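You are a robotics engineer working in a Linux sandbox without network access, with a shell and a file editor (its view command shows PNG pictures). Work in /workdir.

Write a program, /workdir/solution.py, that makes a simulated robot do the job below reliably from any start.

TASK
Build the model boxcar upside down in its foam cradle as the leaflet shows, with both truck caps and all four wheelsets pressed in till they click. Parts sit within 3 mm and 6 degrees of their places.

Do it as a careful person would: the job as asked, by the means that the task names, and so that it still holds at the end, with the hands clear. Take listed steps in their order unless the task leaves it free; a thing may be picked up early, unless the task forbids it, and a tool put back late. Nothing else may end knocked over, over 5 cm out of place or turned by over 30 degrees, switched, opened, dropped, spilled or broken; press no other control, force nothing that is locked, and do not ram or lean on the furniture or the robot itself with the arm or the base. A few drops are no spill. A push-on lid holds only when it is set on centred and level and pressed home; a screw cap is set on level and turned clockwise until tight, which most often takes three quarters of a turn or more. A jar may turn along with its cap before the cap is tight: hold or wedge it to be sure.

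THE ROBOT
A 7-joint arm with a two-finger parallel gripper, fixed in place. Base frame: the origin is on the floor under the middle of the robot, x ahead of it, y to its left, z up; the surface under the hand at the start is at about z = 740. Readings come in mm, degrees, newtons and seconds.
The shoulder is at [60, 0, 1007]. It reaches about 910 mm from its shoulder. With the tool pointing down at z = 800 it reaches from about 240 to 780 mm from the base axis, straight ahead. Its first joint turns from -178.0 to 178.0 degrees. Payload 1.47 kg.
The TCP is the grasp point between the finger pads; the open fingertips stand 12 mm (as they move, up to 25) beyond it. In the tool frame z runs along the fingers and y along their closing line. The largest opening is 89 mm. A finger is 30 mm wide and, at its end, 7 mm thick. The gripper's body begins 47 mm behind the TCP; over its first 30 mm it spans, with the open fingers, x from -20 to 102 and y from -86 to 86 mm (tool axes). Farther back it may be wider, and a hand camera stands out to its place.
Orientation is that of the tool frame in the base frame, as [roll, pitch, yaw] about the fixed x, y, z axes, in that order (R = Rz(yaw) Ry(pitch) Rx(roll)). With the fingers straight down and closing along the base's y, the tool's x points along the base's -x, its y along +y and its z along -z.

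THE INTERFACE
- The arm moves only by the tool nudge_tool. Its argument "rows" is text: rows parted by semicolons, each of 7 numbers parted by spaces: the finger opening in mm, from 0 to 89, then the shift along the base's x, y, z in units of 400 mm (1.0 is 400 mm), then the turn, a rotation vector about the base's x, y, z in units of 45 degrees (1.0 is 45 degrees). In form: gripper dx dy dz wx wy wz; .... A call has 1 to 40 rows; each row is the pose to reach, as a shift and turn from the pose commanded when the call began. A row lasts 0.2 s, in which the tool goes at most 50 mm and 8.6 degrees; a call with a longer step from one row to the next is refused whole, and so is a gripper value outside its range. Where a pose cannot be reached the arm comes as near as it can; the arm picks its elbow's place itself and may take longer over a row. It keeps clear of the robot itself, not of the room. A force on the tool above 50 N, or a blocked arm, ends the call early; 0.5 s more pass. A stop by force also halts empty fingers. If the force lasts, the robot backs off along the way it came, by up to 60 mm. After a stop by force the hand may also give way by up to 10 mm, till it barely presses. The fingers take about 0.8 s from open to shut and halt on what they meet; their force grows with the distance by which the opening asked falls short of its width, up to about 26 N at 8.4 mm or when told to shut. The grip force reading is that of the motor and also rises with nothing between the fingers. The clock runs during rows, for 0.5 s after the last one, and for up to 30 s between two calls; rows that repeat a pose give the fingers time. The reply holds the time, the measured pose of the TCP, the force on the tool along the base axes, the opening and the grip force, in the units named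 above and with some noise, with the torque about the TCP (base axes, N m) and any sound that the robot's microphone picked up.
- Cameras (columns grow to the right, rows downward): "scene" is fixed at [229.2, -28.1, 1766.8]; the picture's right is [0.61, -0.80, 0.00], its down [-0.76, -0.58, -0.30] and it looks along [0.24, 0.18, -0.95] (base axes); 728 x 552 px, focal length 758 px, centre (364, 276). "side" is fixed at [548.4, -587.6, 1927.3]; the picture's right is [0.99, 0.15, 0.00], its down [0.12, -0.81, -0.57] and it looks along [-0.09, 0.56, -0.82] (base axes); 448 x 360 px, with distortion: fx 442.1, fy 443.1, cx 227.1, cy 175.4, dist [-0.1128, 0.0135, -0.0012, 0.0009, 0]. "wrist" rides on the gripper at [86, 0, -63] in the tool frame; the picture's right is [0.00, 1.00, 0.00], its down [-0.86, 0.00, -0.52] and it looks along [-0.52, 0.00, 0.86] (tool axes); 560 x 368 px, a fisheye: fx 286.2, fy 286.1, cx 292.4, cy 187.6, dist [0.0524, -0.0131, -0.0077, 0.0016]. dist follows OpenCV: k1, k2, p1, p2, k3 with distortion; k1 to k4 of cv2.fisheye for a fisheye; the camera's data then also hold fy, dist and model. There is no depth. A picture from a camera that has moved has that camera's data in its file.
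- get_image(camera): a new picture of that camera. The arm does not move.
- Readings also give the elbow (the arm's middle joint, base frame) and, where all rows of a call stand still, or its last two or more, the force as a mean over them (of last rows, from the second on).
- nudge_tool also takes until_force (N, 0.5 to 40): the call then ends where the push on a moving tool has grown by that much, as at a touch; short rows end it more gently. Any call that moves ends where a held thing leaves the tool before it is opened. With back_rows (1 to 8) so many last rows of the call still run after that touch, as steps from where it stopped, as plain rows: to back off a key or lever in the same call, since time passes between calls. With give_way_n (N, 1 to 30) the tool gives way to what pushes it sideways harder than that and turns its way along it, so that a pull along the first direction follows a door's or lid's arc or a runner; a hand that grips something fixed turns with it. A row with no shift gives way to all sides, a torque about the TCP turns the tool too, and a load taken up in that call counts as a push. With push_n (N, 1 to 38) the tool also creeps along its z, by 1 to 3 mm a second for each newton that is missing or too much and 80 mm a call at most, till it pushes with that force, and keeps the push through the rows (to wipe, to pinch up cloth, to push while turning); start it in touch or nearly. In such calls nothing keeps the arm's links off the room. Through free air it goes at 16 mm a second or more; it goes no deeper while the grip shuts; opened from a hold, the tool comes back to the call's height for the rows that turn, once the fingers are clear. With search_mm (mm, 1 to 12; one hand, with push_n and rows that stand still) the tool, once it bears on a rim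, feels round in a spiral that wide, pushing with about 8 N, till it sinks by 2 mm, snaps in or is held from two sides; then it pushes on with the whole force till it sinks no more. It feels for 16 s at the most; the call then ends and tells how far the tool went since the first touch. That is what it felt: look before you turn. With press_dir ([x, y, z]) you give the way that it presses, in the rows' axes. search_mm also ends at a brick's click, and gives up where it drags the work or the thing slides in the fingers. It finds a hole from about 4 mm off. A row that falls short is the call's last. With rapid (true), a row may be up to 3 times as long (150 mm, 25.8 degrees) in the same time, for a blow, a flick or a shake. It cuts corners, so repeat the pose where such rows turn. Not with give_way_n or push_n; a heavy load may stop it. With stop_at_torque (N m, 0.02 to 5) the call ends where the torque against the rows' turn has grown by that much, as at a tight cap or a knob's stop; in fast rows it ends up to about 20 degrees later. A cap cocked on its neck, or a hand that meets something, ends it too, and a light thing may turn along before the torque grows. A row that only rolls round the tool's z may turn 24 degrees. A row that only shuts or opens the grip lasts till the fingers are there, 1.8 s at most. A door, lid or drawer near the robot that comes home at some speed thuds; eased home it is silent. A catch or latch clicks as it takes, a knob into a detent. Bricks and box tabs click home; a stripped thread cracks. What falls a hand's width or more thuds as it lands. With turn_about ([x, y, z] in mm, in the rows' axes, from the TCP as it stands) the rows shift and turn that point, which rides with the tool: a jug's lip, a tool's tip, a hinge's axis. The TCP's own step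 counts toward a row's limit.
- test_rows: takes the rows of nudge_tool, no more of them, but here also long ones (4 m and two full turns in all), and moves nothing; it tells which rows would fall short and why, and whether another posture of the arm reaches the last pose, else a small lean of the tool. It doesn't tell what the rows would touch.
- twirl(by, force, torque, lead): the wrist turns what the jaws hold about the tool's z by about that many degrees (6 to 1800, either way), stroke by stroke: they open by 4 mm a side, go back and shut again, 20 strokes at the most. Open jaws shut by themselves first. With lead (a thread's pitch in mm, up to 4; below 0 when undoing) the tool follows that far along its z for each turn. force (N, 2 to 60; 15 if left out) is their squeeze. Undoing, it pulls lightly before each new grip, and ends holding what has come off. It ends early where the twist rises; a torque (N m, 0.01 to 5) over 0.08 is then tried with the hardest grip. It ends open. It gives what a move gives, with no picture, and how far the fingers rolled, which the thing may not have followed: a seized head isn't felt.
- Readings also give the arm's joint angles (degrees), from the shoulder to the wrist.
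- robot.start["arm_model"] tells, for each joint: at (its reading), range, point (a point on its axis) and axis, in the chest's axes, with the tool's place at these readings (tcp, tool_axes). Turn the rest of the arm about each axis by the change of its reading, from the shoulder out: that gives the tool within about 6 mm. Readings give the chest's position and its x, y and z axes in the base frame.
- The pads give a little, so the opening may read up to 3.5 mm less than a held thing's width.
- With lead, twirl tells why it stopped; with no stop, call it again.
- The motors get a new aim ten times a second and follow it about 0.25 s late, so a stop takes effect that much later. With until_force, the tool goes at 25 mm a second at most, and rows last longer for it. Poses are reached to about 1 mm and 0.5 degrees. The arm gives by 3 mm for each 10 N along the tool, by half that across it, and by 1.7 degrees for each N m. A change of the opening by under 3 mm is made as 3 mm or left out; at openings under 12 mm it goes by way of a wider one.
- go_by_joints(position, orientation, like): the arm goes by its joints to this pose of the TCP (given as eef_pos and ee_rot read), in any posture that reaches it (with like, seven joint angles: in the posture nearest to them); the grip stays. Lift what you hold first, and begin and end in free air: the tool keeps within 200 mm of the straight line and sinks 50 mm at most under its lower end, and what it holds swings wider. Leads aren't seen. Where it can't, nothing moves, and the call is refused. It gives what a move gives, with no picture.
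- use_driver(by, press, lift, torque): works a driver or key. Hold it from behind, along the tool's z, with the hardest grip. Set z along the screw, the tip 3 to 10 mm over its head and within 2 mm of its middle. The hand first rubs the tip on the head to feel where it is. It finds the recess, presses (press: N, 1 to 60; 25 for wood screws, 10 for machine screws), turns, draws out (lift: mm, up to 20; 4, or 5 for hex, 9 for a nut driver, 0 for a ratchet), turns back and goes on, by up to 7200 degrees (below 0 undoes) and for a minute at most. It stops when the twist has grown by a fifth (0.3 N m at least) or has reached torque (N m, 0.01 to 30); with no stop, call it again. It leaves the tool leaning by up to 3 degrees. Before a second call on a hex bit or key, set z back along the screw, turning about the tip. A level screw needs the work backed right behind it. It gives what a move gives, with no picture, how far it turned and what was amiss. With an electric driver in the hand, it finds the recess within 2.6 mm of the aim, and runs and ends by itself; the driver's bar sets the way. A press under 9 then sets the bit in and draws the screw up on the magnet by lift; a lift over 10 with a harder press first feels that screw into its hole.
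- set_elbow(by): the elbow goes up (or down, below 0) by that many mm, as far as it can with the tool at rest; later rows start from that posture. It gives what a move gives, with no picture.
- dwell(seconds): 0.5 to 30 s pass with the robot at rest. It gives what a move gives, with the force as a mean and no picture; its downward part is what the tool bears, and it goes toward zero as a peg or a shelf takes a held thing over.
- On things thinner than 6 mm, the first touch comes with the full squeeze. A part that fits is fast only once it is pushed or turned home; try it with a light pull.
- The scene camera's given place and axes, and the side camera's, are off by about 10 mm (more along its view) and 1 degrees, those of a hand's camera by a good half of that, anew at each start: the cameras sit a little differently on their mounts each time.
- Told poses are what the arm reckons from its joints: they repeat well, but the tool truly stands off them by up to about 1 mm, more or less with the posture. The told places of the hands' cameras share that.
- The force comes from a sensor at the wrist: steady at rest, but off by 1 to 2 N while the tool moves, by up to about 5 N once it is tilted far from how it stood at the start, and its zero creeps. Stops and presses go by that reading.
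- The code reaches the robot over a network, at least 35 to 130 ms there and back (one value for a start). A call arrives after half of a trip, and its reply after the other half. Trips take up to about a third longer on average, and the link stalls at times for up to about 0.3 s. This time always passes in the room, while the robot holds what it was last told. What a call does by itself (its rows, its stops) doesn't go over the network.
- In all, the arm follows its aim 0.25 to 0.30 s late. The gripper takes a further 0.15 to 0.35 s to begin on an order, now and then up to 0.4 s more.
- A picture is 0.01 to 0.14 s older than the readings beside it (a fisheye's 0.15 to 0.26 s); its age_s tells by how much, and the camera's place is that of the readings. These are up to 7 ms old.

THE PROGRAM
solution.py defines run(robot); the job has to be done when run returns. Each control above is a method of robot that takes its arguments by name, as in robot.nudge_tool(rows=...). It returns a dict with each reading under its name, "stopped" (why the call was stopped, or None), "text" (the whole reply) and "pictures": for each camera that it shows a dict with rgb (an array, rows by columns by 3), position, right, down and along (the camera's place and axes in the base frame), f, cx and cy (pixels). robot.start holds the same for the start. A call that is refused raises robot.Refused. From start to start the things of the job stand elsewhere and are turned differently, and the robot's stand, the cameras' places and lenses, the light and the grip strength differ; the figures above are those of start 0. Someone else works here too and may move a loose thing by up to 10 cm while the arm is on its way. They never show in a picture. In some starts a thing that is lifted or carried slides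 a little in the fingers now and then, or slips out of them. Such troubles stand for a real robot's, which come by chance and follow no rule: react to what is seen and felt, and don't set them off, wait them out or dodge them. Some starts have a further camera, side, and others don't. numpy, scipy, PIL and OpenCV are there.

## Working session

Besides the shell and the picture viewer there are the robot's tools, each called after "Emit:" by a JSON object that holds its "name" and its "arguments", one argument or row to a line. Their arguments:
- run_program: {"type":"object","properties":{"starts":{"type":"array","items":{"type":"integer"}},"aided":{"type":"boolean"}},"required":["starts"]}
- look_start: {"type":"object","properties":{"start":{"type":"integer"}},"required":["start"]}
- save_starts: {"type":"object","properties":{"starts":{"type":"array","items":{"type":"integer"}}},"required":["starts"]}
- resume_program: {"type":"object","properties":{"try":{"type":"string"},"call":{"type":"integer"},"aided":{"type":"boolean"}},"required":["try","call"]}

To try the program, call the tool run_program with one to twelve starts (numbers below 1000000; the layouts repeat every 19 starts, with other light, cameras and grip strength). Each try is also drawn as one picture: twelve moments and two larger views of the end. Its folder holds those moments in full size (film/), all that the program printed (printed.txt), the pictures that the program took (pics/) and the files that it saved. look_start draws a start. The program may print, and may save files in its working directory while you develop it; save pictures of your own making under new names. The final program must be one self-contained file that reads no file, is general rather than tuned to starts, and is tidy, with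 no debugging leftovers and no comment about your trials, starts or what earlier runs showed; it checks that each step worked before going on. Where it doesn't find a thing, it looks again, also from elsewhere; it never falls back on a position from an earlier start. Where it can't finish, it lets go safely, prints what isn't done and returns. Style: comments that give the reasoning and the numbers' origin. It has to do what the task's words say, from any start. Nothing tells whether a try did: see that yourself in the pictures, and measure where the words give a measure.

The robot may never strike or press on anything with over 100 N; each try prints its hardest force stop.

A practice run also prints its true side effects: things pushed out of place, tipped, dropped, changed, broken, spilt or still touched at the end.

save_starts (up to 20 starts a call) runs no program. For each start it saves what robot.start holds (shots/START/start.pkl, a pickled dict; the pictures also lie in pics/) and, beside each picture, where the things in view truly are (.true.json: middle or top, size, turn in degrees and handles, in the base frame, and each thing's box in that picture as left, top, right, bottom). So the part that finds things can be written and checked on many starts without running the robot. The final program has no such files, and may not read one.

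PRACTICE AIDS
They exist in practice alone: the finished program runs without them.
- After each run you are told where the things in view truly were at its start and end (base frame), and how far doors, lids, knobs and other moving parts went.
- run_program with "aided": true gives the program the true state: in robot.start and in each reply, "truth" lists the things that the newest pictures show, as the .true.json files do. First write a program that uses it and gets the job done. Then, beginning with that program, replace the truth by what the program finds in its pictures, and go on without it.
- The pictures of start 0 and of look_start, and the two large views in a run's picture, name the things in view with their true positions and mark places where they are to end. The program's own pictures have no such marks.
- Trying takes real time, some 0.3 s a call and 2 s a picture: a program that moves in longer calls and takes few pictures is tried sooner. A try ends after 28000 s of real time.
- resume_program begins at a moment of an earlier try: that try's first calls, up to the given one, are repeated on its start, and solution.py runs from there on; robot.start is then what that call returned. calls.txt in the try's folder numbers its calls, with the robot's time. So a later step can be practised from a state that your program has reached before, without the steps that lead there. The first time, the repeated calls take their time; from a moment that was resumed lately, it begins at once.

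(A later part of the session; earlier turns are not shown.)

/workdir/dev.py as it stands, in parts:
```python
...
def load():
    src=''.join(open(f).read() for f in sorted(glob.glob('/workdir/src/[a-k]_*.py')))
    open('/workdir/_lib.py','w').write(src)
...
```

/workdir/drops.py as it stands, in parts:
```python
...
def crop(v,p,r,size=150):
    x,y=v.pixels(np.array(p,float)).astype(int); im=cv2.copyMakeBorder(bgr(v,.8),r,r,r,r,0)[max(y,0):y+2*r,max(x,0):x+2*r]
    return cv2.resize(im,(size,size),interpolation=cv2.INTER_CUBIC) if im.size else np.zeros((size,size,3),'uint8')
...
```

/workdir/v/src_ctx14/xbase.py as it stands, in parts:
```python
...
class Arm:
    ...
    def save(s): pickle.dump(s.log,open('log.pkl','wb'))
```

```bash
cd /workdir; wc -l src/*; cat src/e_room.py; cat src/g_pilot.py
```

```text
   106 src/a_geom.py
   152 src/b_shape.py
   142 src/c_parts.py
   241 src/d_fit.py
   124 src/e_room.py
   122 src/f_arm.py
   234 src/g_pilot.py
   290 src/h_find.py
   249 src/i_grasp.py
   227 src/i_stray.py
   109 src/j_survey.py
   567 src/k_build.py
    29 src/l_main.py
    28 src/x1.py
    38 src/x2.py
    41 src/x3.py
    31 src/xbase.py
     1 src/y0.py
    28 src/y1.py
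    13 src/y10.py
    46 src/y11.py
     8 src/y12.py
     1 src/y13.py
    15 src/y14.py
    13 src/y15.py
    14 src/y16.py
    26 src/y2.py
    45 src/y3.py
    20 src/y4.py
    13 src/y5.py
     9 src/y6.py
    56 src/y7.py
    30 src/y8.py
    14 src/y9.py
    10 src/y_state.py
    28 src/z_log.py
  3120 total
# ---------------------------------------------------------------- clearance
# A block is a box in space, as four rows: its middle and its three half edges.

def block(x0, x1, y0, y1, z0, z1):
    low, high = np.array([x0, y0, z0], float), np.array([x1, y1, z1], float)
    return np.vstack([(low + high) / 2, np.diag(abs(high - low) / 2)])


def placed(T, blocks):
    moved = np.reshape(blocks, (-1, 4, 3)) @ T[:3, :3].T
    moved[:, 0] += T[:3, 3]
    return moved


def bounds(solid):
    return block(*np.c_[solid.corners.min(0), solid.corners.max(0)].ravel())


@functools.lru_cache(None)
def blocks_of(shape):
    return np.array([bounds(solid) for solid in shape.solids])


def parting(a, b, axes):
    """The widest gap between blocks a and b along any of these axes; below 0 where they overlap."""
    def along(rows):
        return abs(axes @ np.swapaxes(rows, -1, -2)).sum(-1)

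    gaps = along(a[..., :1, :] - b[..., :1, :]) - along(a[..., 1:, :]) - along(b[..., 1:, :])
    return np.where(norm(axes) > 0.5, gaps, -np.inf).max(-1)


def clearance(moving, standing, enough=25.0):
    """The least gap between two sets of blocks, by the separating axis test."""
    near = parting(moving[:, None], standing[None], unit(standing[None, :, 1:])) < enough
    if not near.any():
        return enough
    a, b = (blocks[k] for blocks, k in zip((moving, standing), np.nonzero(near)))
    A, B = unit(a[:, 1:]), unit(b[:, 1:])
    across = np.cross(A[:, :, None], B[:, None]).reshape(-1, 9, 3)
    across = unit(across) * (norm(across) > 1e-3)[..., None]
    return min(enough, parting(a, b, np.concatenate([A, B, across], axis=1)).min())


@functools.lru_cache(256)
def finger_blocks(opening):
    tip, y = tip_length(opening), opening / 2
    return np.array([block(-15, 15, s * y, s * (y + thick), tip - top, tip - foot)
                     for s in SIDES for foot, top, thick in FINGER])


SHOULDER = np.array([60.0, 0.0, 1007.0])


class Posture:
    """How the arm stands, with its elbow up, for a pose of the tool. The sizes are the arm model's."""

    UPPER_ARM, FOREARM = 297.7, 351.2  # from axis to axis
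    # The palm and the housing, the camera and the box opposite it, the last joint and its plug, and
    # the wrist's bend; measured from afar, with 4 mm to spare.
    HAND = np.array([block(-24, 24, -58, 58, -77, -45), block(-44, 44, -61, 61, -150, -77),
                     block(0, 105, -24, 24, -100, -45), block(-64, 0, -22, 22, -120, -72),
                     block(-52, 52, -52, 52, -300, -150), block(-16, 16, -64, 0, -180, -145)])
    WRIST = block(-50, 70, -55, 55, -50, 55)
    LINK = block(-48, 48, -108, 55, -330, 48)  # the forearm bows out to the right

    def __init__(self, tool):
        self.tool, along = tool, tool[:3, 2]
        # The wrist bends about an axis 247 mm up the tool and 76 mm off it, towards the forearm.
        centre = foot = tool[:3, 3] - 247 * along
        for _ in range(4):
            ray = centre - SHOULDER
            span, outward = norm(ray), unit(ray * [1, 1, 0])
            cosine = (self.FOREARM**2 + span**2 - self.UPPER_ARM**2) / (2 * self.FOREARM * span)
            # The forearm's axis runs 12.75 degrees steeper than the line from the elbow to the wrist.
            slope = np.arccos(min(cosine, 1)) + np.radians(12.75) - np.arcsin(ray[2] / span)
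            forearm = outward * np.cos(slope) - UP * np.sin(slope)
            offset = unit(forearm - along * (forearm @ along))
            centre = foot - 76 * offset
        self.centre, self.outward, self.forearm, self.offset = centre, outward, forearm, offset
        self.left = cross(offset, along)
        self.wind = np.degrees(np.arctan2(-offset @ tool[:3, 1], offset @ tool[:3, 0]))  # the last joint
        # The arm spans 649 mm when straight. A wrist that is nearly straight or rolled over may flip,
        # which would swing the forearm about.
        self.sound = (150 < span < 636 and forearm @ along < np.cos(np.radians(15))
                      and self.left @ cross(UP, outward) > 0)

    def blocks(self, opening):
        wrist = pose(self.centre, np.c_[self.offset, self.left, -self.tool[:3, 2]])
        link = pose(self.centre, np.c_[cross(self.left, self.forearm), self.left, self.forearm])
        return np.vstack([placed(self.tool, np.vstack([finger_blocks(opening), self.HAND])),
                          placed(wrist, self.WRIST), placed(link, self.LINK)])


# The cradle is fixed to the bench, so the furniture is known once the body has been found. The
# bench's frame lies on the table under the body's middle, with x along the body to the right and
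# y towards the wall. Each block has 2 to 5 mm to spare.
TABLE_LOW, TABLE_HIGH = np.array([-395.0, -214.0]), np.array([490.0, 207.0])
CRADLE = np.array([block(-126, 126, -40, 40, 0, 29), block(-115, 115, -29, 29, 0, BODY_HEIGHT)]
                  + [block(s * POST - 4, s * POST + 4, -4, 4, 0, BODY_HEIGHT + POST_HEIGHT) for s in SIDES])
SURROUNDINGS = np.array([
    block(-900, 1200, 202, 400, -700, 1200),  # the wall
    # The shelving on the left is open between its posts, up to the rail of a shelf.
    block(-900, -410, -215, -160, -700, 1200), block(-900, -410, 150, 400, -700, 1200),
    block(-900, -410, -215, 400, 285, 1200), block(-900, -510, -215, 400, -700, 1200)])
FURNITURE = np.array([
    block(431, 460, -41, 1, 0, 88), block(431, 460, 29, 72, 0, 117),  # the next kit's bridge piers, on the right
    block(441, 470, -111, -69, 0, 64), block(481, 500, -166, -144, 0, 87),  # its abutment and signal
    block(490, 700, -214, -70, 0, 70), block(497, 1200, -70, 207, 0, 330)])  # its girder and track; its leaflet
SHELF_POST = (-425.0, -185.0)  # the shelving's front post
TABLE_TOP = block(-410, 1200, -214, 207, -60, -3)  # sunk by 3 mm, as fingertips may come right down

# The leaflet leans back by 18 degrees. Its frame lies on the middle of its foot, with z up the sheet.
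LEAFLET_LEAN = pose(turn=spin("x", -18))
LEAFLET_WIDTH, LEAFLET_HEIGHT = 420.0, 305.0


def leaflet_blocks(foot, spare=4.0):
    """The sheet, and its prop behind it as four steps."""
    x = LEAFLET_WIDTH / 2 + spare
    prop = [block(-x, x, 23 * k + 25, 140, 0, 72 * k + 72) for k in range(4)]
    return np.vstack([placed(foot @ LEAFLET_LEAN, block(-x, x, -3, 30, 0, LEAFLET_HEIGHT + 4)), placed(foot, prop)])


# ---------------------------------------------------------------- ways over the bench

class Thing:
    """A part of the kit where it was last seen. It is askew unless it stands upright on the table.

    It is sure once pictures from several sides have told how it lies; not sure (False) once there
    is reason for doubt; and neither (None) while it has just been seen from above.
    """

    def __init__(self, kind, T, score=1.0, fitted=False):
        self.kind, self.T, self.score, self.fitted = kind, T, score, fitted
        self.askew, self.sure = False, None

    def middle(self):
        return apply(self.T, self.kind.middle)

    def blocks(self):
        return placed(self.T, blocks_of(self.kind.shape))

    def overlaps(self, other):
        """Whether the two can't both be there. Parts may lie on the holder."""
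        if (self.kind is HOLDER) != (other.kind is HOLDER):
            return False
        twins = self.kind is other.kind and norm(self.middle() - other.middle()) < 10
        return twins or clearance(self.blocks(), other.blocks()) < -3


class Bench:
    """What is known of the workplace."""

    def __init__(self, body):
        self.set_body(body)
        self.leaflet = None
        self.things = []
        self.balks = []  # the tool's poses for the grasps and pulls that came to nothing

    def set_body(self, body):
        # The wall is on the far side from the robot.
        if apply(inv(body), SHOULDER)[1] > 0:
            body = body @ flat(yaw=180)
        self.body, self.frame = body, body @ flat(z=-BODY_HEIGHT)
        self.level = self.frame[2, 3]
        xs, ys = (np.arange(low + 5, high, 15.0) for low, high in zip(TABLE_LOW, TABLE_HIGH))
        self.cells = apply(self.frame, grid_of(xs, ys))
        self.unseen = np.ones(self.cells.shape[:2])

    def leaflet_blocks(self):
        if self.leaflet is None:  # till it is measured, all the room behind the cradle is its own
            return leaflet_blocks(self.frame @ flat(y=45), spare=120)
        return leaflet_blocks(self.leaflet)

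    def fixed_blocks(self, posts=True):
        room = np.vstack([[TABLE_TOP], CRADLE if posts else CRADLE[:2], SURROUNDINGS, FURNITURE])
        return np.vstack([placed(self.frame, room), self.leaflet_blocks()])

    def blocks(self, without=()):
        return np.vstack([self.fixed_blocks()] + [t.blocks() for t in self.things if t not in without])

    def loose(self, kind):
        return [thing for thing in self.things if thing.kind is kind and not thing.fitted]

    def forget(self, thing):
        self.things = [other for other in self.things if other is not thing]

    def balked(self, tool):
        """How often the tool has been near this pose (within 25 mm or degrees) to no avail."""
        return sum(norm(untwist(inv(balk) @ tool)) < 25 for balk in self.balks)

    def over_table(self, points, margin=0.0):
        xy = apply(inv(self.frame), points)[..., :2]
        return (xy > TABLE_LOW + margin).all(-1) & (xy < TABLE_HIGH - margin).all(-1)


def least(values, floor):
    """The least of the values, or None as soon as one is under the floor."""
    result = np.inf
    for value in values:
        if value < floor:
            return None
        result = min(result, value)
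    return result


class Pilot:
    """Takes the hand, and what it holds, from place to place without touching anything."""

    # With the TCP 72 mm up, the fingertips and a held part pass over all that lies on the table.
    HEIGHTS = (72, 90, 110, 135, 170, 220)

    def __init__(self, arm, bench):
        self.arm, self.bench = arm, bench
        self.held, self.in_hand = None, None  # the thing, and its pose in the tool's frame

    def gap(self, posture, opening, obstacles):
        moving = posture.blocks(opening)
        if self.held:
            moving = np.vstack([moving, placed(posture.tool @ self.in_hand, blocks_of(self.held.kind.shape))])
        return clearance(moving, obstacles)

    def raised(self, T, height):
        return shifted(T, max(0.0, self.bench.level + height - T[2, 3]) * UP)

    def ways(self, start, goal):
        """Lists of corners, straight over or by way of the bench's front, the best first."""
        def plumb(T):
            """The tool swung upright under the wrist."""
            return pose((T[:3, 3] - 247 * T[:3, 2]) * [1, 1, 0] + T[2, 3] * UP, downward(swing_and_heading(T)[1]))

        def in_front(T, height, y, upright):
            """Two corners: forward from T, as it is or swinging upright, and from there to the height."""
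            x, _, z = apply(inv(self.bench.frame), T[:3, 3])
            return [pose(apply(self.bench.frame, (np.clip(x, -250, 250), y, level)), turned[:3, :3])
                    for level, turned in ((z, plumb(T) if upright else T), (height, plumb(T)))]

        def cost(corners):
            # A part is carried low, so that it has not far to fall.
            places = np.array([T[:3, 3] for T in [start] + corners])
            heights = (places[1:, 2] + places[:-1, 2]) / 2 - self.bench.level
            return norm(np.diff(places, axis=0)) @ (heights - 45 if self.held else np.ones(len(heights)))

        ways = []
        for height in self.HEIGHTS:
            first, last = self.raised(start, height), self.raised(goal, height)
            ways += [[first, last, goal], [first, plumb(first), plumb(last), last, goal]]
            for y, upright in itertools.product((-85, -140), (True, False)):
                leave, enter = in_front(first, height, y, upright), in_front(last, height, y, upright)[::-1]
                ways += [[first, *between, last, goal] for between in (enter, leave, leave + enter)]
        return sorted(ways, key=cost)

    def route(self, goal, opening):
        """The rows of the best way that is clear and in reach, or None."""
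        arm, obstacles = self.arm, self.bench.blocks(without=[self.held])
        start = Posture(arm.aim)
        first, above, last = (self.gap(Posture(T), opening, obstacles)
                              for T in (arm.aim, self.raised(arm.aim, self.HEIGHTS[0]), goal))
        if last < 0:
            return None

        def gap_at(T):
            """A start that seems to be within something is forgiven, but less so with each millimetre from it."""
            posture, forgiven = Posture(T), max(0.0, -first - norm((T - arm.aim)[:3, 3]) / 5)
            return self.gap(posture, opening, obstacles) + forgiven if posture.sound or not start.sound else -np.inf

        tight, refused = min(12.0, max(0.0, min(first, above)) - 1, last - 1), 0
        for corners in self.ways(arm.aim, goal):
            rows = []
            for a, b in zip([arm.aim] + corners, corners):
                if np.allclose(a, b, atol=1e-3):
                    continue
                wound = None if rows else arm.wound
                # The hand turns only with 12 mm to spare; it enters and leaves a tight spot straight and slowly.
                turns = norm(untwist(inv(a) @ b)[3:]) > 8
                gap = least(map(gap_at, stride(a, b, 10, wound)), 12 if turns else tight)
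                if gap is None:
                    break
                rows += stride(a, b, 32 if gap >= 12 else 14, wound) + [b]  # the repeat keeps the corner from being cut
            else:
                if not rows or arm.can_follow(rows):
                    return rows + [goal]
                refused += 1
                if refused == 3:
                    break
        return None

    def travel(self, goal, opening=None):
        """Goes there by a clear way, if there is one, and tells whether it arrived."""
        arm = self.arm
        for _ in range(3):
            self.raise_elbow()
            rows = self.route(goal, arm.width if opening is None else min(opening, arm.width))
            if rows is None:
                return False
            if opening is not None and opening < arm.opening:
                arm.jaws(opening)
            if arm.follow(rows):
                if opening is not None and opening != arm.opening:
                    arm.jaws(opening)
                return True
            # The robot tells of a lost part up to a call late, which is no reason to stay.
            if self.held or "left the tool" not in str(arm.stopped):
                break
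        return False

    def raise_elbow(self):
        """The arm lets its elbow drift sideways, but ways are planned for an elbow that is up."""
        if abs(cross(UP, Posture(self.arm.tool).outward) @ (self.arm.elbow - SHOULDER)) > 45:
            self.arm.note(self.arm.robot.set_elbow(by=100))

    def leave_shelving(self):
        """The hand may start among the shelves, its camera tucked behind their post. It feels its way out."""
        arm, frame = self.arm, self.bench.frame
        for _ in range(16):
            x, y, _ = apply(inv(frame), arm.aim[:3, 3])
            if x > -250:
                return
            away = frame[:3, :3] @ (x - SHELF_POST[0], y - SHELF_POST[1], 0)
            if norm(away) < 160 and away @ arm.aim[:3, 0] < 0:  # the post is within the camera's reach
                way = unit(unit(away) - arm.aim[:3, 0])
            elif y > -150 and x < -320:  # the arm swings round the post
                way = cross(Posture(arm.aim).outward, UP)
            else:
                way = frame[:3, 0]
            if arm.feel(30 * way, 5, 2):
                arm.go(shifted(arm.aim, 12 * unit(unit(arm.force * [1, 1, 0]) - 0.5 * way)), 4)

    def viewpoints(self, point, distance, heading=None, side=UP):
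        """Poses that show this point, best first: from that side, with the camera towards that heading."""
        camera = self.arm.mount.T[:3, 3]
        wish = swing_and_heading(self.arm.aim)[1] if heading is None else heading
        outward = np.cross(unit((point - SHOULDER) * [1, 1, 0]), UP)
        options = []
        for turn, pitch, lean in itertools.product(range(0, 360, 30), (0, 20), (0, 15, 30)):
            axes = Rotation.from_rotvec(lean * outward, degrees=True).as_matrix()
            axes = axes @ downward(wish + turn) @ spin("y", pitch)
            for aside in (0,) if side is UP else (0, -25, 25):
                # The fingers leave the picture free from -6 to 43 degrees off the tool's z.
                sight = axes @ spin("x", aside) @ spin("y", -20) @ UP
                slant = np.degrees(np.arccos(min(1, -sight @ side)))
                cost = slant + 0.3 * lean + abs(wrap(turn)) * (0.05 if heading is None else 0.5)
                options.append((cost, pose(point - distance * sight - axes @ camera, axes)))
        obstacles = self.bench.blocks(without=[self.held])
        for _, T in sorted(options, key=lambda option: option[0]):
            posture = Posture(T)
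            if posture.sound and abs(posture.wind) < 135 and self.gap(posture, 89, obstacles) > 20:
                yield T

    def look_at(self, point, distance, heading=None, side=UP):
        """A picture of this point from about so far away, or None where the hand can't get to see it."""
        for T in itertools.islice(self.viewpoints(point, distance, heading, side), 4):
            if self.travel(T, 89):
                return self.arm.look()
        return None
```

```bash
cd /workdir; cat > t_m516.py <<'E'
import json, numpy as np, cv2, sys
from PIL import Image, ImageDraw
d='runs/057_start516/pics/'
ns=[448,452,462,465,468,475,489,493,504,507,521,530]
ims=[]
for n in ns:
    im=Image.open(d+f'{n:03d}_wrist.png').convert('RGB')
    j=json.load(open(d+f'{n:03d}_wrist.json'))
    print(n,np.round(j['position']),np.round(j['along'],2),np.round(j['right'],2))
    ImageDraw.Draw(im).text((4,4),str(n),fill=(255,255,0))
    ims.append(im)
W,H=ims[0].size
M=Image.new('RGB',(W*3,H*4))
for i,im in enumerate(ims): M.paste(im,((i%3)*W,(i//3)*H))
M.save('m516.png')
E
python t_m516.py; ls runs/057_start516/pics | head -80 | tr '\n' ' '
```

```text
000_scene.json 000_scene.png 000_side.json 000_side.png 000_wrist.json 000_wrist.png 005_wrist.json 005_wrist.png 008_wrist.json 008_wrist.png 012_wrist.json 012_wrist.png 025_wrist.json 025_wrist.png 028_wrist.json 028_wrist.png 031_wrist.json 031_wrist.png 035_wrist.json 035_wrist.png 039_wrist.json 039_wrist.png 044_wrist.json 044_wrist.png 050_wrist.json 050_wrist.png 067_wrist.json 067_wrist.png 086_wrist.json 086_wrist.png 090_wrist.json 090_wrist.png 107_wrist.json 107_wrist.png 118_wrist.json 118_wrist.png 121_wrist.json 121_wrist.png 124_wrist.json 124_wrist.png 132_wrist.json 132_wrist.png 136_wrist.json 136_wrist.png 147_wrist.json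 147_wrist.png 150_wrist.json 150_wrist.png 153_wrist.json 153_wrist.png 161_wrist.json 161_wrist.png 166_wrist.json 166_wrist.png 176_wrist.json 176_wrist.png 179_wrist.json 179_wrist.png 187_wrist.json 187_wrist.png 191_wrist.json 191_wrist.png 207_wrist.json 207_wrist.png 217_wrist.json 217_wrist.png 221_wrist.json 221_wrist.png 228_wrist.json 228_wrist.png 232_wrist.json 232_wrist.png 242_wrist.json 242_wrist.png 245_wrist.json 245_wrist.png 249_wrist.json 249_wrist.png 256_wrist.json 256_wrist.png Traceback (most recent call last):
  File "/workdir/t_m516.py", line 7, in <module>
    im=Image.open(d+f'{n:03d}_wrist.png').convert('RGB')
       ~~~~~~~~~~^^^^^^^^^^^^^^^^^^^^^^^^
    fp = builtins.open(filename, "rb")
FileNotFoundError: [Errno 2] No such file or directory: 'runs/057_start516/pics/448_wrist.png'
```

View /workdir/m516.png

```text
The path /workdir/m516.png does not exist. Please provide a valid path.
```

```bash
cd /workdir; ls runs/057_start516/pics | grep png | tr '\n' ' '; grep -c get_image runs/057_start516/calls.txt; grep get_image runs/057_start516/calls.txt | awk '{printf "%s:%s ",$1,$2}'
```

```text
000_scene.png 000_side.png 000_wrist.png 005_wrist.png 008_wrist.png 012_wrist.png 025_wrist.png 028_wrist.png 031_wrist.png 035_wrist.png 039_wrist.png 044_wrist.png 050_wrist.png 067_wrist.png 086_wrist.png 090_wrist.png 107_wrist.png 118_wrist.png 121_wrist.png 124_wrist.png 132_wrist.png 136_wrist.png 147_wrist.png 150_wrist.png 153_wrist.png 161_wrist.png 166_wrist.png 176_wrist.png 179_wrist.png 187_wrist.png 191_wrist.png 207_wrist.png 217_wrist.png 221_wrist.png 228_wrist.png 232_wrist.png 242_wrist.png 245_wrist.png 249_wrist.png 256_wrist.png 261_wrist.png 276_wrist.png 285_wrist.png 289_wrist.png 296_wrist.png 300_wrist.png 310_wrist.png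 313_wrist.png 321_wrist.png 336_wrist.png 345_wrist.png 348_wrist.png 351_wrist.png 359_wrist.png 373_wrist.png 377_wrist.png 388_wrist.png 391_wrist.png 398_wrist.png 414_wrist.png 418_wrist.png 427_wrist.png 431_wrist.png 434_wrist.png 437_wrist.png 444_wrist.png 459_wrist.png 463_wrist.png 473_wrist.png 476_wrist.png 481_wrist.png 496_wrist.png 501_wrist.png 511_wrist.png 514_wrist.png 517_wrist.png 524_wrist.png 539_wrist.png 543_wrist.png 554_wrist.png 558_wrist.png 572_wrist.png 581_wrist.png 596_wrist.png 600_wrist.png 603_wrist.png 606_wrist.png 610_wrist.png 613_wrist.png 618_wrist.png 628_wrist.png 632_wrist.png 641_wrist.png 644_wrist.png 652_wrist.png 666_wrist.png 669_wrist.png 673_wrist.png 95
4:7.0 7:10.7 10:16.1 19:33.4 22:35.8 25:38.1 28:40.7 32:44.3 36:47.8 40:85.5 53:117.2 68:147.0 72:154.7 86:179.5 95:199.9 98:202.6 101:205.3 108:215.1 112:219.6 121:238.0 124:240.8 127:243.5 134:256.2 138:264.1 147:281.4 150:284.4 157:296.1 161:301.2 176:329.1 185:350.6 188:353.7 195:365.7 199:370.9 208:393.1 211:396.4 214:399.7 221:411.1 225:420.1 239:446.0 248:463.8 251:467.2 258:478.7 262:489.6 271:505.2 274:508.4 281:518.3 295:546.8 304:565.3 307:568.4 310:571.4 317:582.2 330:608.9 334:617.1 344:640.6 347:644.0 354:654.2 369:677.6 373:684.9 382:706.8 385:710.2 388:713.5 391:717.0 398:727.3 412:753.7 416:761.6 426:781.1 429:787.6 433:796.7 448:828.7 452:835.0 462:857.0 465:860.6 468:864.0 475:874.5 489:896.9 493:903.1 504:921.7 507:927.2 521:953.4 530:973.7 544:1001.8 548:1006.0 551:1008.5 554:1022.7 558:1026.7 561:1029.2 565:1047.3 575:1060.6 579:1065.7 588:1084.3 591:1087.8 598:1098.2 612:1124.4 615:1131.2 619:1136.2 
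```

```bash
cd /workdir; cat > t_m516.py <<'E'
import json, numpy as np, cv2, sys, glob, os
from PIL import Image, ImageDraw
r='runs/057_start516/'
calls=[l.split() for l in open(r+'calls.txt') if 'get_image' in l]
pics=sorted(p for p in glob.glob(r+'pics/*_wrist.png') if not os.path.basename(p).startswith('000'))
print(len(calls),len(pics))
lo,hi=int(sys.argv[1]),int(sys.argv[2])
ims=[]
for c,p in zip(calls,pics):
    if not lo<=int(c[0])<=hi: continue
    im=Image.open(p).convert('RGB')
    j=json.load(open(p[:-3]+'json'))
    print(c[0],c[1],os.path.basename(p),np.round(j['position']),np.round(j['along'],2),np.round(j['right'],2))
    ImageDraw.Draw(im).text((4,4),c[0]+' '+c[1],fill=(255,255,0))
    ims.append(im)
W,H=ims[0].size
M=Image.new('RGB',(W*3,H*((len(ims)+2)//3)))
for i,im in enumerate(ims): M.paste(im,((i%3)*W,(i//3)*H))
M.save('m516.png')
E
python t_m516.py 448 530
```

```text
95 95
448 828.7 496_wrist.png [661.  16. 886.] [ 0.24  0.46 -0.85] [-0.89  0.46 -0.  ]
452 835.0 501_wrist.png [666.  25. 886.] [ 0.24  0.46 -0.86] [-0.89  0.46 -0.01]
462 857.0 511_wrist.png [635. 198. 934.] [-0.37  0.37 -0.85] [-0.71 -0.7   0.  ]
465 860.6 514_wrist.png [638. 199. 923.] [-0.37  0.37 -0.86] [-0.71 -0.7   0.  ]
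468 864.0 517_wrist.png [636. 200. 923.] [-0.36  0.36 -0.86] [-0.71 -0.7   0.  ]
475 874.5 524_wrist.png [635. 199. 950.] [-0.37  0.37 -0.85] [-0.71 -0.7   0.  ]
489 896.9 539_wrist.png [649. 186. 938.] [-0.37  0.36 -0.85] [-0.7  -0.71  0.  ]
493 903.1 543_wrist.png [734.  68. 846.] [ 0.01  0.82 -0.57] [-1.    0.01 -0.  ]
504 921.7 554_wrist.png [642. 101. 989.] [-0.    0.2  -0.98] [-1.   -0.01  0.  ]
507 927.2 558_wrist.png [778.  66. 887.] [-0.16  0.49 -0.86] [-0.95 -0.32 -0.  ]
521 953.4 572_wrist.png [706.  73. 886.] [-0.16  0.49 -0.85] [-0.95 -0.3   0.  ]
530 973.7 581_wrist.png [658. 170. 935.] [-0.35  0.38 -0.86] [-0.73 -0.68 -0.  ]
```

View /workdir/m516.png

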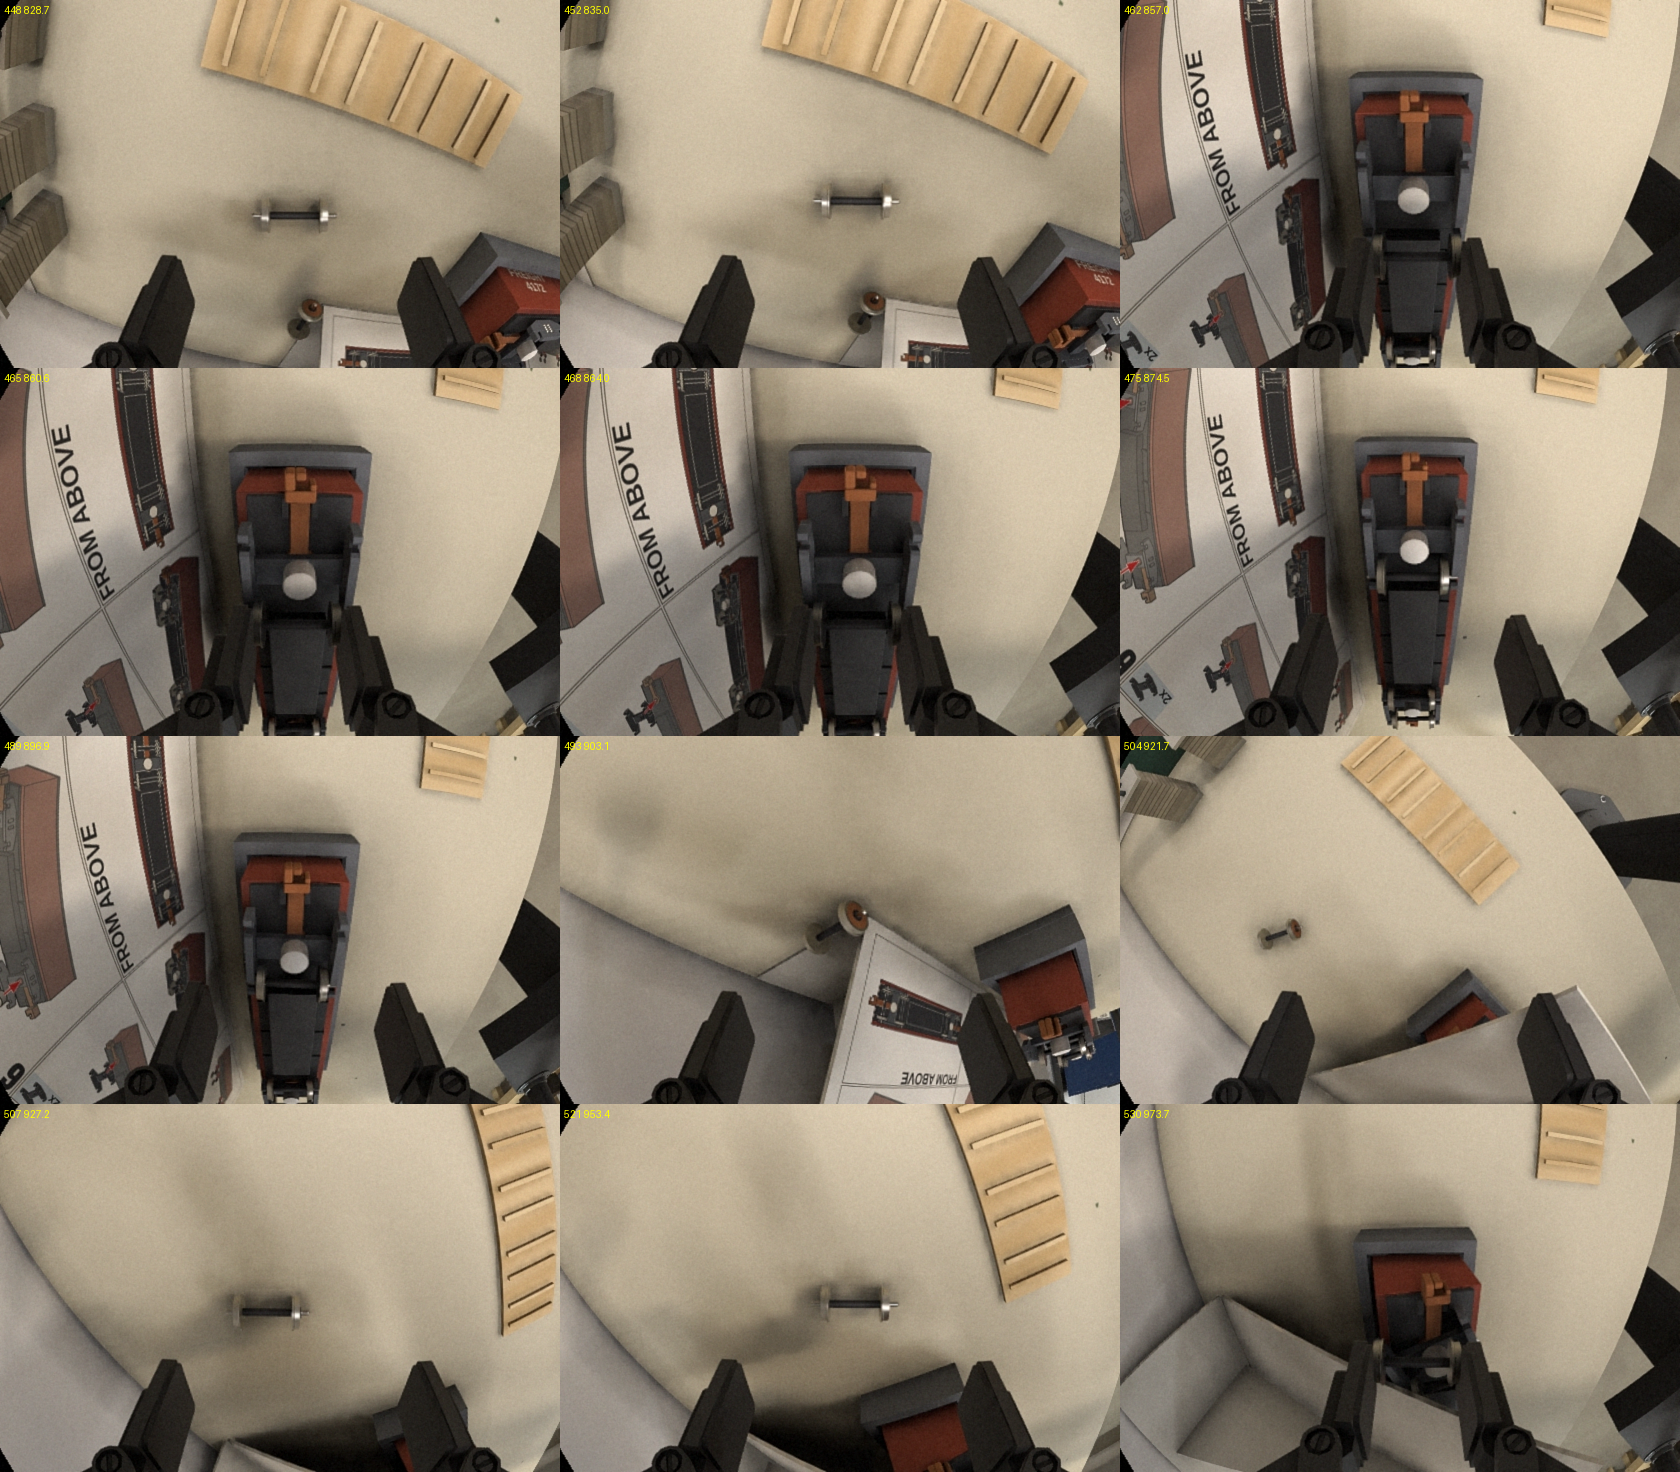

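```bash
cd /workdir; cat src/i_grasp.py; python - <<'E'
from PIL import Image
a=Image.open('runs/057_start516/pics/543_wrist.png').crop((170,120,400,330)).resize((920,840),Image.LANCZOS)
b=Image.open('runs/057_start516/pics/501_wrist.png').crop((240,250,390,368)).resize((900,708),Image.LANCZOS)
M=Image.new('RGB',(1820,840)); M.paste(a,(0,0)); M.paste(b,(920,0)); M.save('m516b.png')
E
```

```text
# ---------------------------------------------------------------- choosing a grasp

HOVER = 45.0  # the last picture of a part is taken from this far back along the fingers


class Grasp:
    """A way to take a part that stands upright: the tool's pose in the part's frame, with the jaws shut on it.

    The tilt, about the closing line, gains reach and keeps the wrist from walls. The slide runs
    along the pads. With a skew, the pads meet the part at an angle. A part is fitted only from a
    square and upright grasp; the others serve to bring it to where there is room for that.
    """

    def __init__(self, kind, grip, turn, tilt, slide, skew):
        self.kind, self.grip, self.width, self.skew = kind, grip, grip.width, skew
        self.dev = (grip.width, turn, tilt, slide, skew)
        axes, tip_to_tcp = downward(turn + skew) @ spin("y", tilt), flat(z=-tip_length(grip.width))
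        first = grip is kind.grips[0]
        self.rolls = first and kind is WHEELSET  # a tilt about the axle leaves the hold as it is
        self.fits = first and not skew and abs(slide) < 10 and (self.rolls or not tilt)
        if self.rolls:
            # With both tilt and skew, the near pin (25 mm out) comes to meet a finger, and the far wheel draws back.
            slant = abs(np.sin(np.radians(tilt)) * np.sin(np.radians(skew)))
            in_tips = flat(slide, 0, -grip.point[2] - 25 * slant) @ tip_to_tcp
            self.in_part = pose(turn=axes) @ in_tips
            self.in_hand = inv(pose(turn=downward(turn)) @ in_tips)
            self.depth = grip.top - grip.point[2] - (25 + 17) * slant
        else:
            # The lower corner of a tilted fingertip, 15 mm from its middle, has to stay off the floor.
            t = np.radians(tilt)
            height = max(grip.point[2], grip.floor + 15 * abs(np.sin(t)))
            self.in_part = flat(*grip.point[:2], height, turn + skew) @ flat(slide, yaw=-turn - skew)
            self.in_part = self.in_part @ pose(turn=axes) @ tip_to_tcp
            self.in_hand = inv(self.in_part) @ flat(yaw=turn * (kind is CAP))  # x runs along the pads
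            self.depth = grip.top - height + slide * np.tan(t) if abs(slide) < 15 * np.cos(t) - 1.5 else 0
        self.thin = self.depth < 4.5 and grip.floor < 1 and not self.rolls
        # The pads' edges meet skewed faces sooner.
        s = np.radians(abs(skew))
        self.span = (grip.width + 30 * np.sin(s)) / np.cos(s)
        self.cost = (abs(tilt) * (0.3 if self.rolls else 1) + slide**2 / 6 + 2 * abs(skew)
                     + (0 if self.fits else 100 + 8 * max(0, 5 - self.depth)))

    def __str__(self): return 'w%g turn %d tilt %d slide %d skew %d' % self.dev

    def passes(self):
        """Whether the fingers get past the rest of the part."""
        fingers = placed(self.in_part, finger_blocks(self.span + 6))
        return self.rolls or not self.skew or clearance(fingers, blocks_of(self.kind.shape)) > 1

    def suits(self, _tool, _obstacles):
        return self.passes

    def tool(self, T):
        """The tool's pose for a part at T. Only a grip on both wheels follows a wheelset's lean."""
        if not self.rolls:
            T = flat(*apply(T, self.grip.point * [1, 1, 0]), yaw_of(T)) @ flat(*self.grip.point * [-1, -1, 0])
        return T @ self.in_part

    def releases(self):
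        """Ways to set the part down at the origin: the tool's pose, and the part's once it is let go."""
        lying = flat(*-self.kind.middle[:2], -self.kind.low[2])
        yield lying @ self.in_part, lying


@functools.lru_cache(None)
def grasps_of(kind):
    tilts, skews = (0, 12, -12, 24, -24, 34, 43, 50), (0,) if kind is CAP else (0, 15, -15, 30, -30, 45, -45)
    ways = list(itertools.product(tilts, (0, 5, -5, 9, -9, 12, -12), skews))
    options = [Grasp(kind, grip, turn, *how) for grip in kind.grips for turn in grip.turns
               for how in (ways[:1] if grip.exact else ways)]
    # Beyond 30 degrees of skew, only a thin wall is sure to swing in line with the pads.
    sound = [grasp for grasp in options if grasp.depth > 2.4 and (abs(grasp.skew) < 45 or grasp.width < 10)]
    return sorted(sound, key=lambda grasp: grasp.cost)


def extent(blocks, directions):
    """How far the blocks reach along each of the directions."""
    along = directions @ np.swapaxes(blocks, 1, 2)
    return (along[..., 0] + abs(along[..., 1:]).sum(-1)).max(0)


class Pinch:
    """A way to take a part that lies askew, so as to set it down more nearly upright. It serves as a grasp."""

    fits = thin = False
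    # The hand may let go with any of these tilts and rolls.
    TILTS, ROLLS = np.meshgrid(np.arange(-63.0, 71, 7), np.arange(-42.0, 43, 7))
    AXES = downward(0) @ spin("xy", np.c_[ROLLS.ravel(), TILTS.ravel()])

    def __init__(self, kind, in_part, width, cost):
        self.kind, self.in_part, self.in_hand, self.width, self.span = kind, in_part, inv(in_part), width, width
        downs = -self.AXES[:, 2]
        self.rests = kind.rest(downs @ self.in_hand[:3, :3])
        # The lowest point of the part, of the opened fingers or of the hand comes down to the table.
        self.heights = np.max([(downs @ apply(self.in_hand, kind.shape.corners).T).max(1),
                               extent(finger_blocks(round(width) + 12), downs) + 1,
                               extent(Posture.HAND, downs) + 8], axis=0)
        falls = self.heights - downs @ apply(self.in_hand, kind.hull[0])
        falls -= (self.rests @ (kind.shape.corners - kind.hull[0]).T).max(1)
        leans = np.degrees(np.arccos(np.clip((-self.rests @ kind.rolls[:, :3, 2].T).max(1), -1, 1)))
        # A way counts as its worst neighbours do, since the part's pose is known to some degrees only.
        near, far = (cv2.dilate(leans.reshape(self.TILTS.shape), np.ones((n, n))) for n in (3, 5))
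        self.costs = (near + far / 2 + self.TILTS**2 / 90 + 0.6 * abs(self.ROLLS)).ravel() + 1.5 * falls
        self.cost = cost + self.costs.min()

    def __str__(self): return 'pinch w%.0f %s cost %.0f rel %.0f' % (self.width, self.dev, self.cost, self.costs.min())

    def suits(self, tool, obstacles):
        """Whether the jaws shut on nothing but the part."""
        return clearance(placed(tool, finger_blocks(round(self.width))), obstacles) > -0.5

    def tool(self, T):
        return T @ self.in_part

    def releases(self):
        for k in np.argsort(self.costs)[[0, 1, 3, 7, 15, 31, 63, 127]]:
            tool = pose(self.heights[k] * UP, self.AXES[k])
            held = tool @ self.in_hand
            corners = apply(held, self.kind.shape.corners)
            fallen = tipping(held[:3, :3] @ self.rests[k], -UP, corners[corners[:, 2].argmin()]) @ held
            middle = apply(fallen, self.kind.middle) * [1, 1, 0]
            yield shifted(tool, -middle), self.kind.grounded(shifted(fallen, -middle), 0)


def bite(points, centre):
    """For a part's points as seen from the fingertips: (width, its middle, cost) of the hold, or None.

    The width has to be the same with the pads 1.5 mm off, and they have to bear on opposite patches.
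    """
    inner, outer = (points[(abs(points[:, 0]) < 15 + slack) & (points[:, 2] < slack)] for slack in (-1.5, 1.5))
    if len(inner) < 8 or np.ptp(outer[:, 1]) > min(np.ptp(inner[:, 1]) + 0.5, 75) or outer[:, 2].min() < -55:
        return None
    across = inner[:, 1]
    patches = inner[across < across.min() + 0.3, ::2], inner[across > across.max() - 0.3, ::2]
    low, high = np.maximum(*(patch.min(0) for patch in patches)), np.minimum(*(patch.max(0) for patch in patches))
    if (high - low).min() < -0.5 or norm(high - low) < 0.8:
        return None
    cost = 3 * max(0, 8 - norm(high - low)) + 4 * max(0, 5 + low[1]) + 0.3 * norm((low + high) / 2 - centre[::2])
    return np.ptp(across), (across.min() + across.max()) / 2, cost


def pinches(thing, level):
    """The pinches across each of a part's axes that is within 40 degrees of level, the best first."""
    kind, T, options = thing.kind, thing.T, []
    lines = T[:3, :3].T
    if kind in (CAP, WHEELSET):
        axis = lines[2 if kind is CAP else 1]
        turns = Rotation.from_rotvec(np.outer(range(0, 180, 30), axis), degrees=True)
        lines = [axis, *turns.apply(unit(cross(axis, UP + 1e-3)))]
    for line, way, tilt in itertools.product(lines, SIDES, (0, 18, -18, 33, -33, 48, 62)):
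        if abs(line[2]) > np.sin(np.radians(40)):
            continue
        along = unit(line * line[2] - UP)
        axes = np.c_[cross(way * line, along), way * line, along] @ spin("y", tilt)
        points, centre = apply(T, kind.skin) @ axes, apply(T, kind.hull[0]) @ axes
        low, high = points.min(0), points.max(0)
        for x in np.arange(low[0] - 10, high[0] + 10, max(3, (high - low)[0] / 20)):
            strip = points[abs(points[:, 0] - x) < 17]
            for z in strip[:, 2].min() + np.array([3.5, 5, 7, 10, 14, 20]):
                hold = bite(strip - (x, 0, z), centre - (x, 0, z))
                if hold:
                    width, y, cost = hold
                    tips = pose(axes @ (x, y, z), axes)
                    if tips[2, 3] - abs(axes[2, :2]) @ (15, width / 2 + 13) > level + 0.3:
                        cost += tilt**2 / 120 + 40 * abs(line[2])
                        options.append(Pinch(kind, inv(T) @ tips @ flat(z=-tip_length(width)), width, cost))
                        options[-1].dev = 'tilt %d incline %.0f' % (tilt, np.degrees(np.arcsin(line[2])))
    return sorted(options, key=lambda pinch: pinch.cost)


def room_for(tool, opening, obstacles):
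    """The least gap around the hand on its way in and up, or -inf where the arm can't do that."""
    way = [tool @ flat(z=-back) for back in (0, HOVER / 2, HOVER)] + [shifted(tool, 30 * UP)]
    moving = []
    for posture in map(Posture, way):
        if opening > 89 or not posture.sound or abs(posture.wind) > 168:
            return -np.inf
        moving.append(posture.blocks(opening))
    return clearance(np.vstack(moving), obstacles)


def ranked_grasps(thing, bench, wound=0.0, dearest=np.inf, without=()):
    """The few best grasps that have room, as (cost, grasp, opening). The last joint should be near wound."""
    obstacles, options = bench.blocks(without=[thing, *without]), []
    for grasp in pinches(thing, bench.level) if thing.askew else grasps_of(thing.kind):
        if grasp.cost > (options[3][0] if len(options) > 3 else dearest):
            break
        tool = grasp.tool(thing.T)
        for play in (12, 6):
            room = room_for(tool, grasp.span + play, obstacles)
            if room > 0.5 and grasp.suits(tool, obstacles):
                wind = Posture(tool).wind
                cost = (grasp.cost + 8 * max(0, 3.3 - room) + 12 - play
                        + 0.02 * abs(wind - wound) + 2 * max(0, abs(wind) - 145)
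                        + 40 * bench.balked(tool))
                options = sorted(options + [(cost, grasp, grasp.span + play)], key=lambda option: option[0])
            if not -5 < room < 3:
                break
    return options[:4]


def pulls(thing, bench):
    """The directions in which a part can slide to open ground, the best first."""
    beside, options = bench.blocks(without=[thing])[1:], []  # all but the table
    snug = min(1.0, clearance(thing.blocks(), beside) - 0.5)
    for heading, length in itertools.product(range(0, 360, 15), (30, 50, 75)):
        shift = length * spin("z", heading)[:, 0]
        way = [Thing(thing.kind, shifted(thing.T, t * shift)) for t in np.linspace(0.1, 1, 10)]
        gap = least((clearance(there.blocks(), beside, 70) for there in way), snug)
        if gap is not None and bench.over_table(way[-1].middle(), 25):
            reach = norm((way[-1].middle() - SHOULDER)[:2])
            options.append((clearance(way[-1].blocks(), beside, 70) - 0.3 * length - max(0, reach - 620), heading))
    return [spin("z", heading)[:, 0] for heading in dict.fromkeys(h for _, h in sorted(options, reverse=True))]


def drags(thing, bench):
    """Strokes that pull a part along with the shut fingertips on its top: (tool, shift), the best first.

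    The fingertips creep over the part by a third of their way, and would flip it as they slid off its
    edge. So a stroke is short, and shorter still with leaning fingers, which bear on an edge.
    """
    kind, obstacles, ways = thing.kind, bench.blocks(without=[thing]), pulls(thing, bench)
    # On a low face the part is least likely to tip; one that is under 4 mm wide gives no hold.
    tops = sorted((middle + t * max(halves[:2], key=norm) + halves[2] for middle, *halves in blocks_of(kind.shape)
                   for t in (0, -0.6, 0.6) if norm(halves[:2]).min() >= 2), key=lambda top: top[2])
    if thing.askew:
        tops = [kind.skin[apply(thing.T, kind.skin)[:, 2].argmax()]]

    def free(tool):
        own = thing.askew or clearance(placed(shifted(tool, 2 * UP), finger_blocks(0)), thing.blocks()) > 0
        return own and bench.balked(tool) < 3 and room_for(tool, 0, obstacles) > 1.5

    # The fingertips, 30 by 14 mm, bear with their middle, near one end, or leaning and with their lowest edge.
    for stroke, holds, rolls in (
            (24, ((0, 0),), (0,)),
            (15, ((0, 10), (0, -10), (12, 14), (-12, -14), (24, 14), (-24, -14), (34, 14), (48, 14)), (0,)),
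            (15, ((0, 0), (12, 14), (-12, -14), (24, 14), (-24, -14), (40, 14)), (12, -12, 24, -24))):
        tools = (pose(apply(thing.T, top), downward(heading) @ spin("xy", (roll, tilt)))
                 @ flat(slide, -6 * np.sign(roll), -tip_length(0))
                 for top, roll, (tilt, slide), heading in itertools.product(tops, rolls, holds, range(0, 360, 20)))
        tools = list(itertools.islice(filter(free, tools), 40 if ways else 0))
        for way in ways:
            for tool in tools:
                if room_for(shifted(tool, stroke * way), 0, obstacles) > 1.5:
                    yield tool, stroke * way
                    break
```

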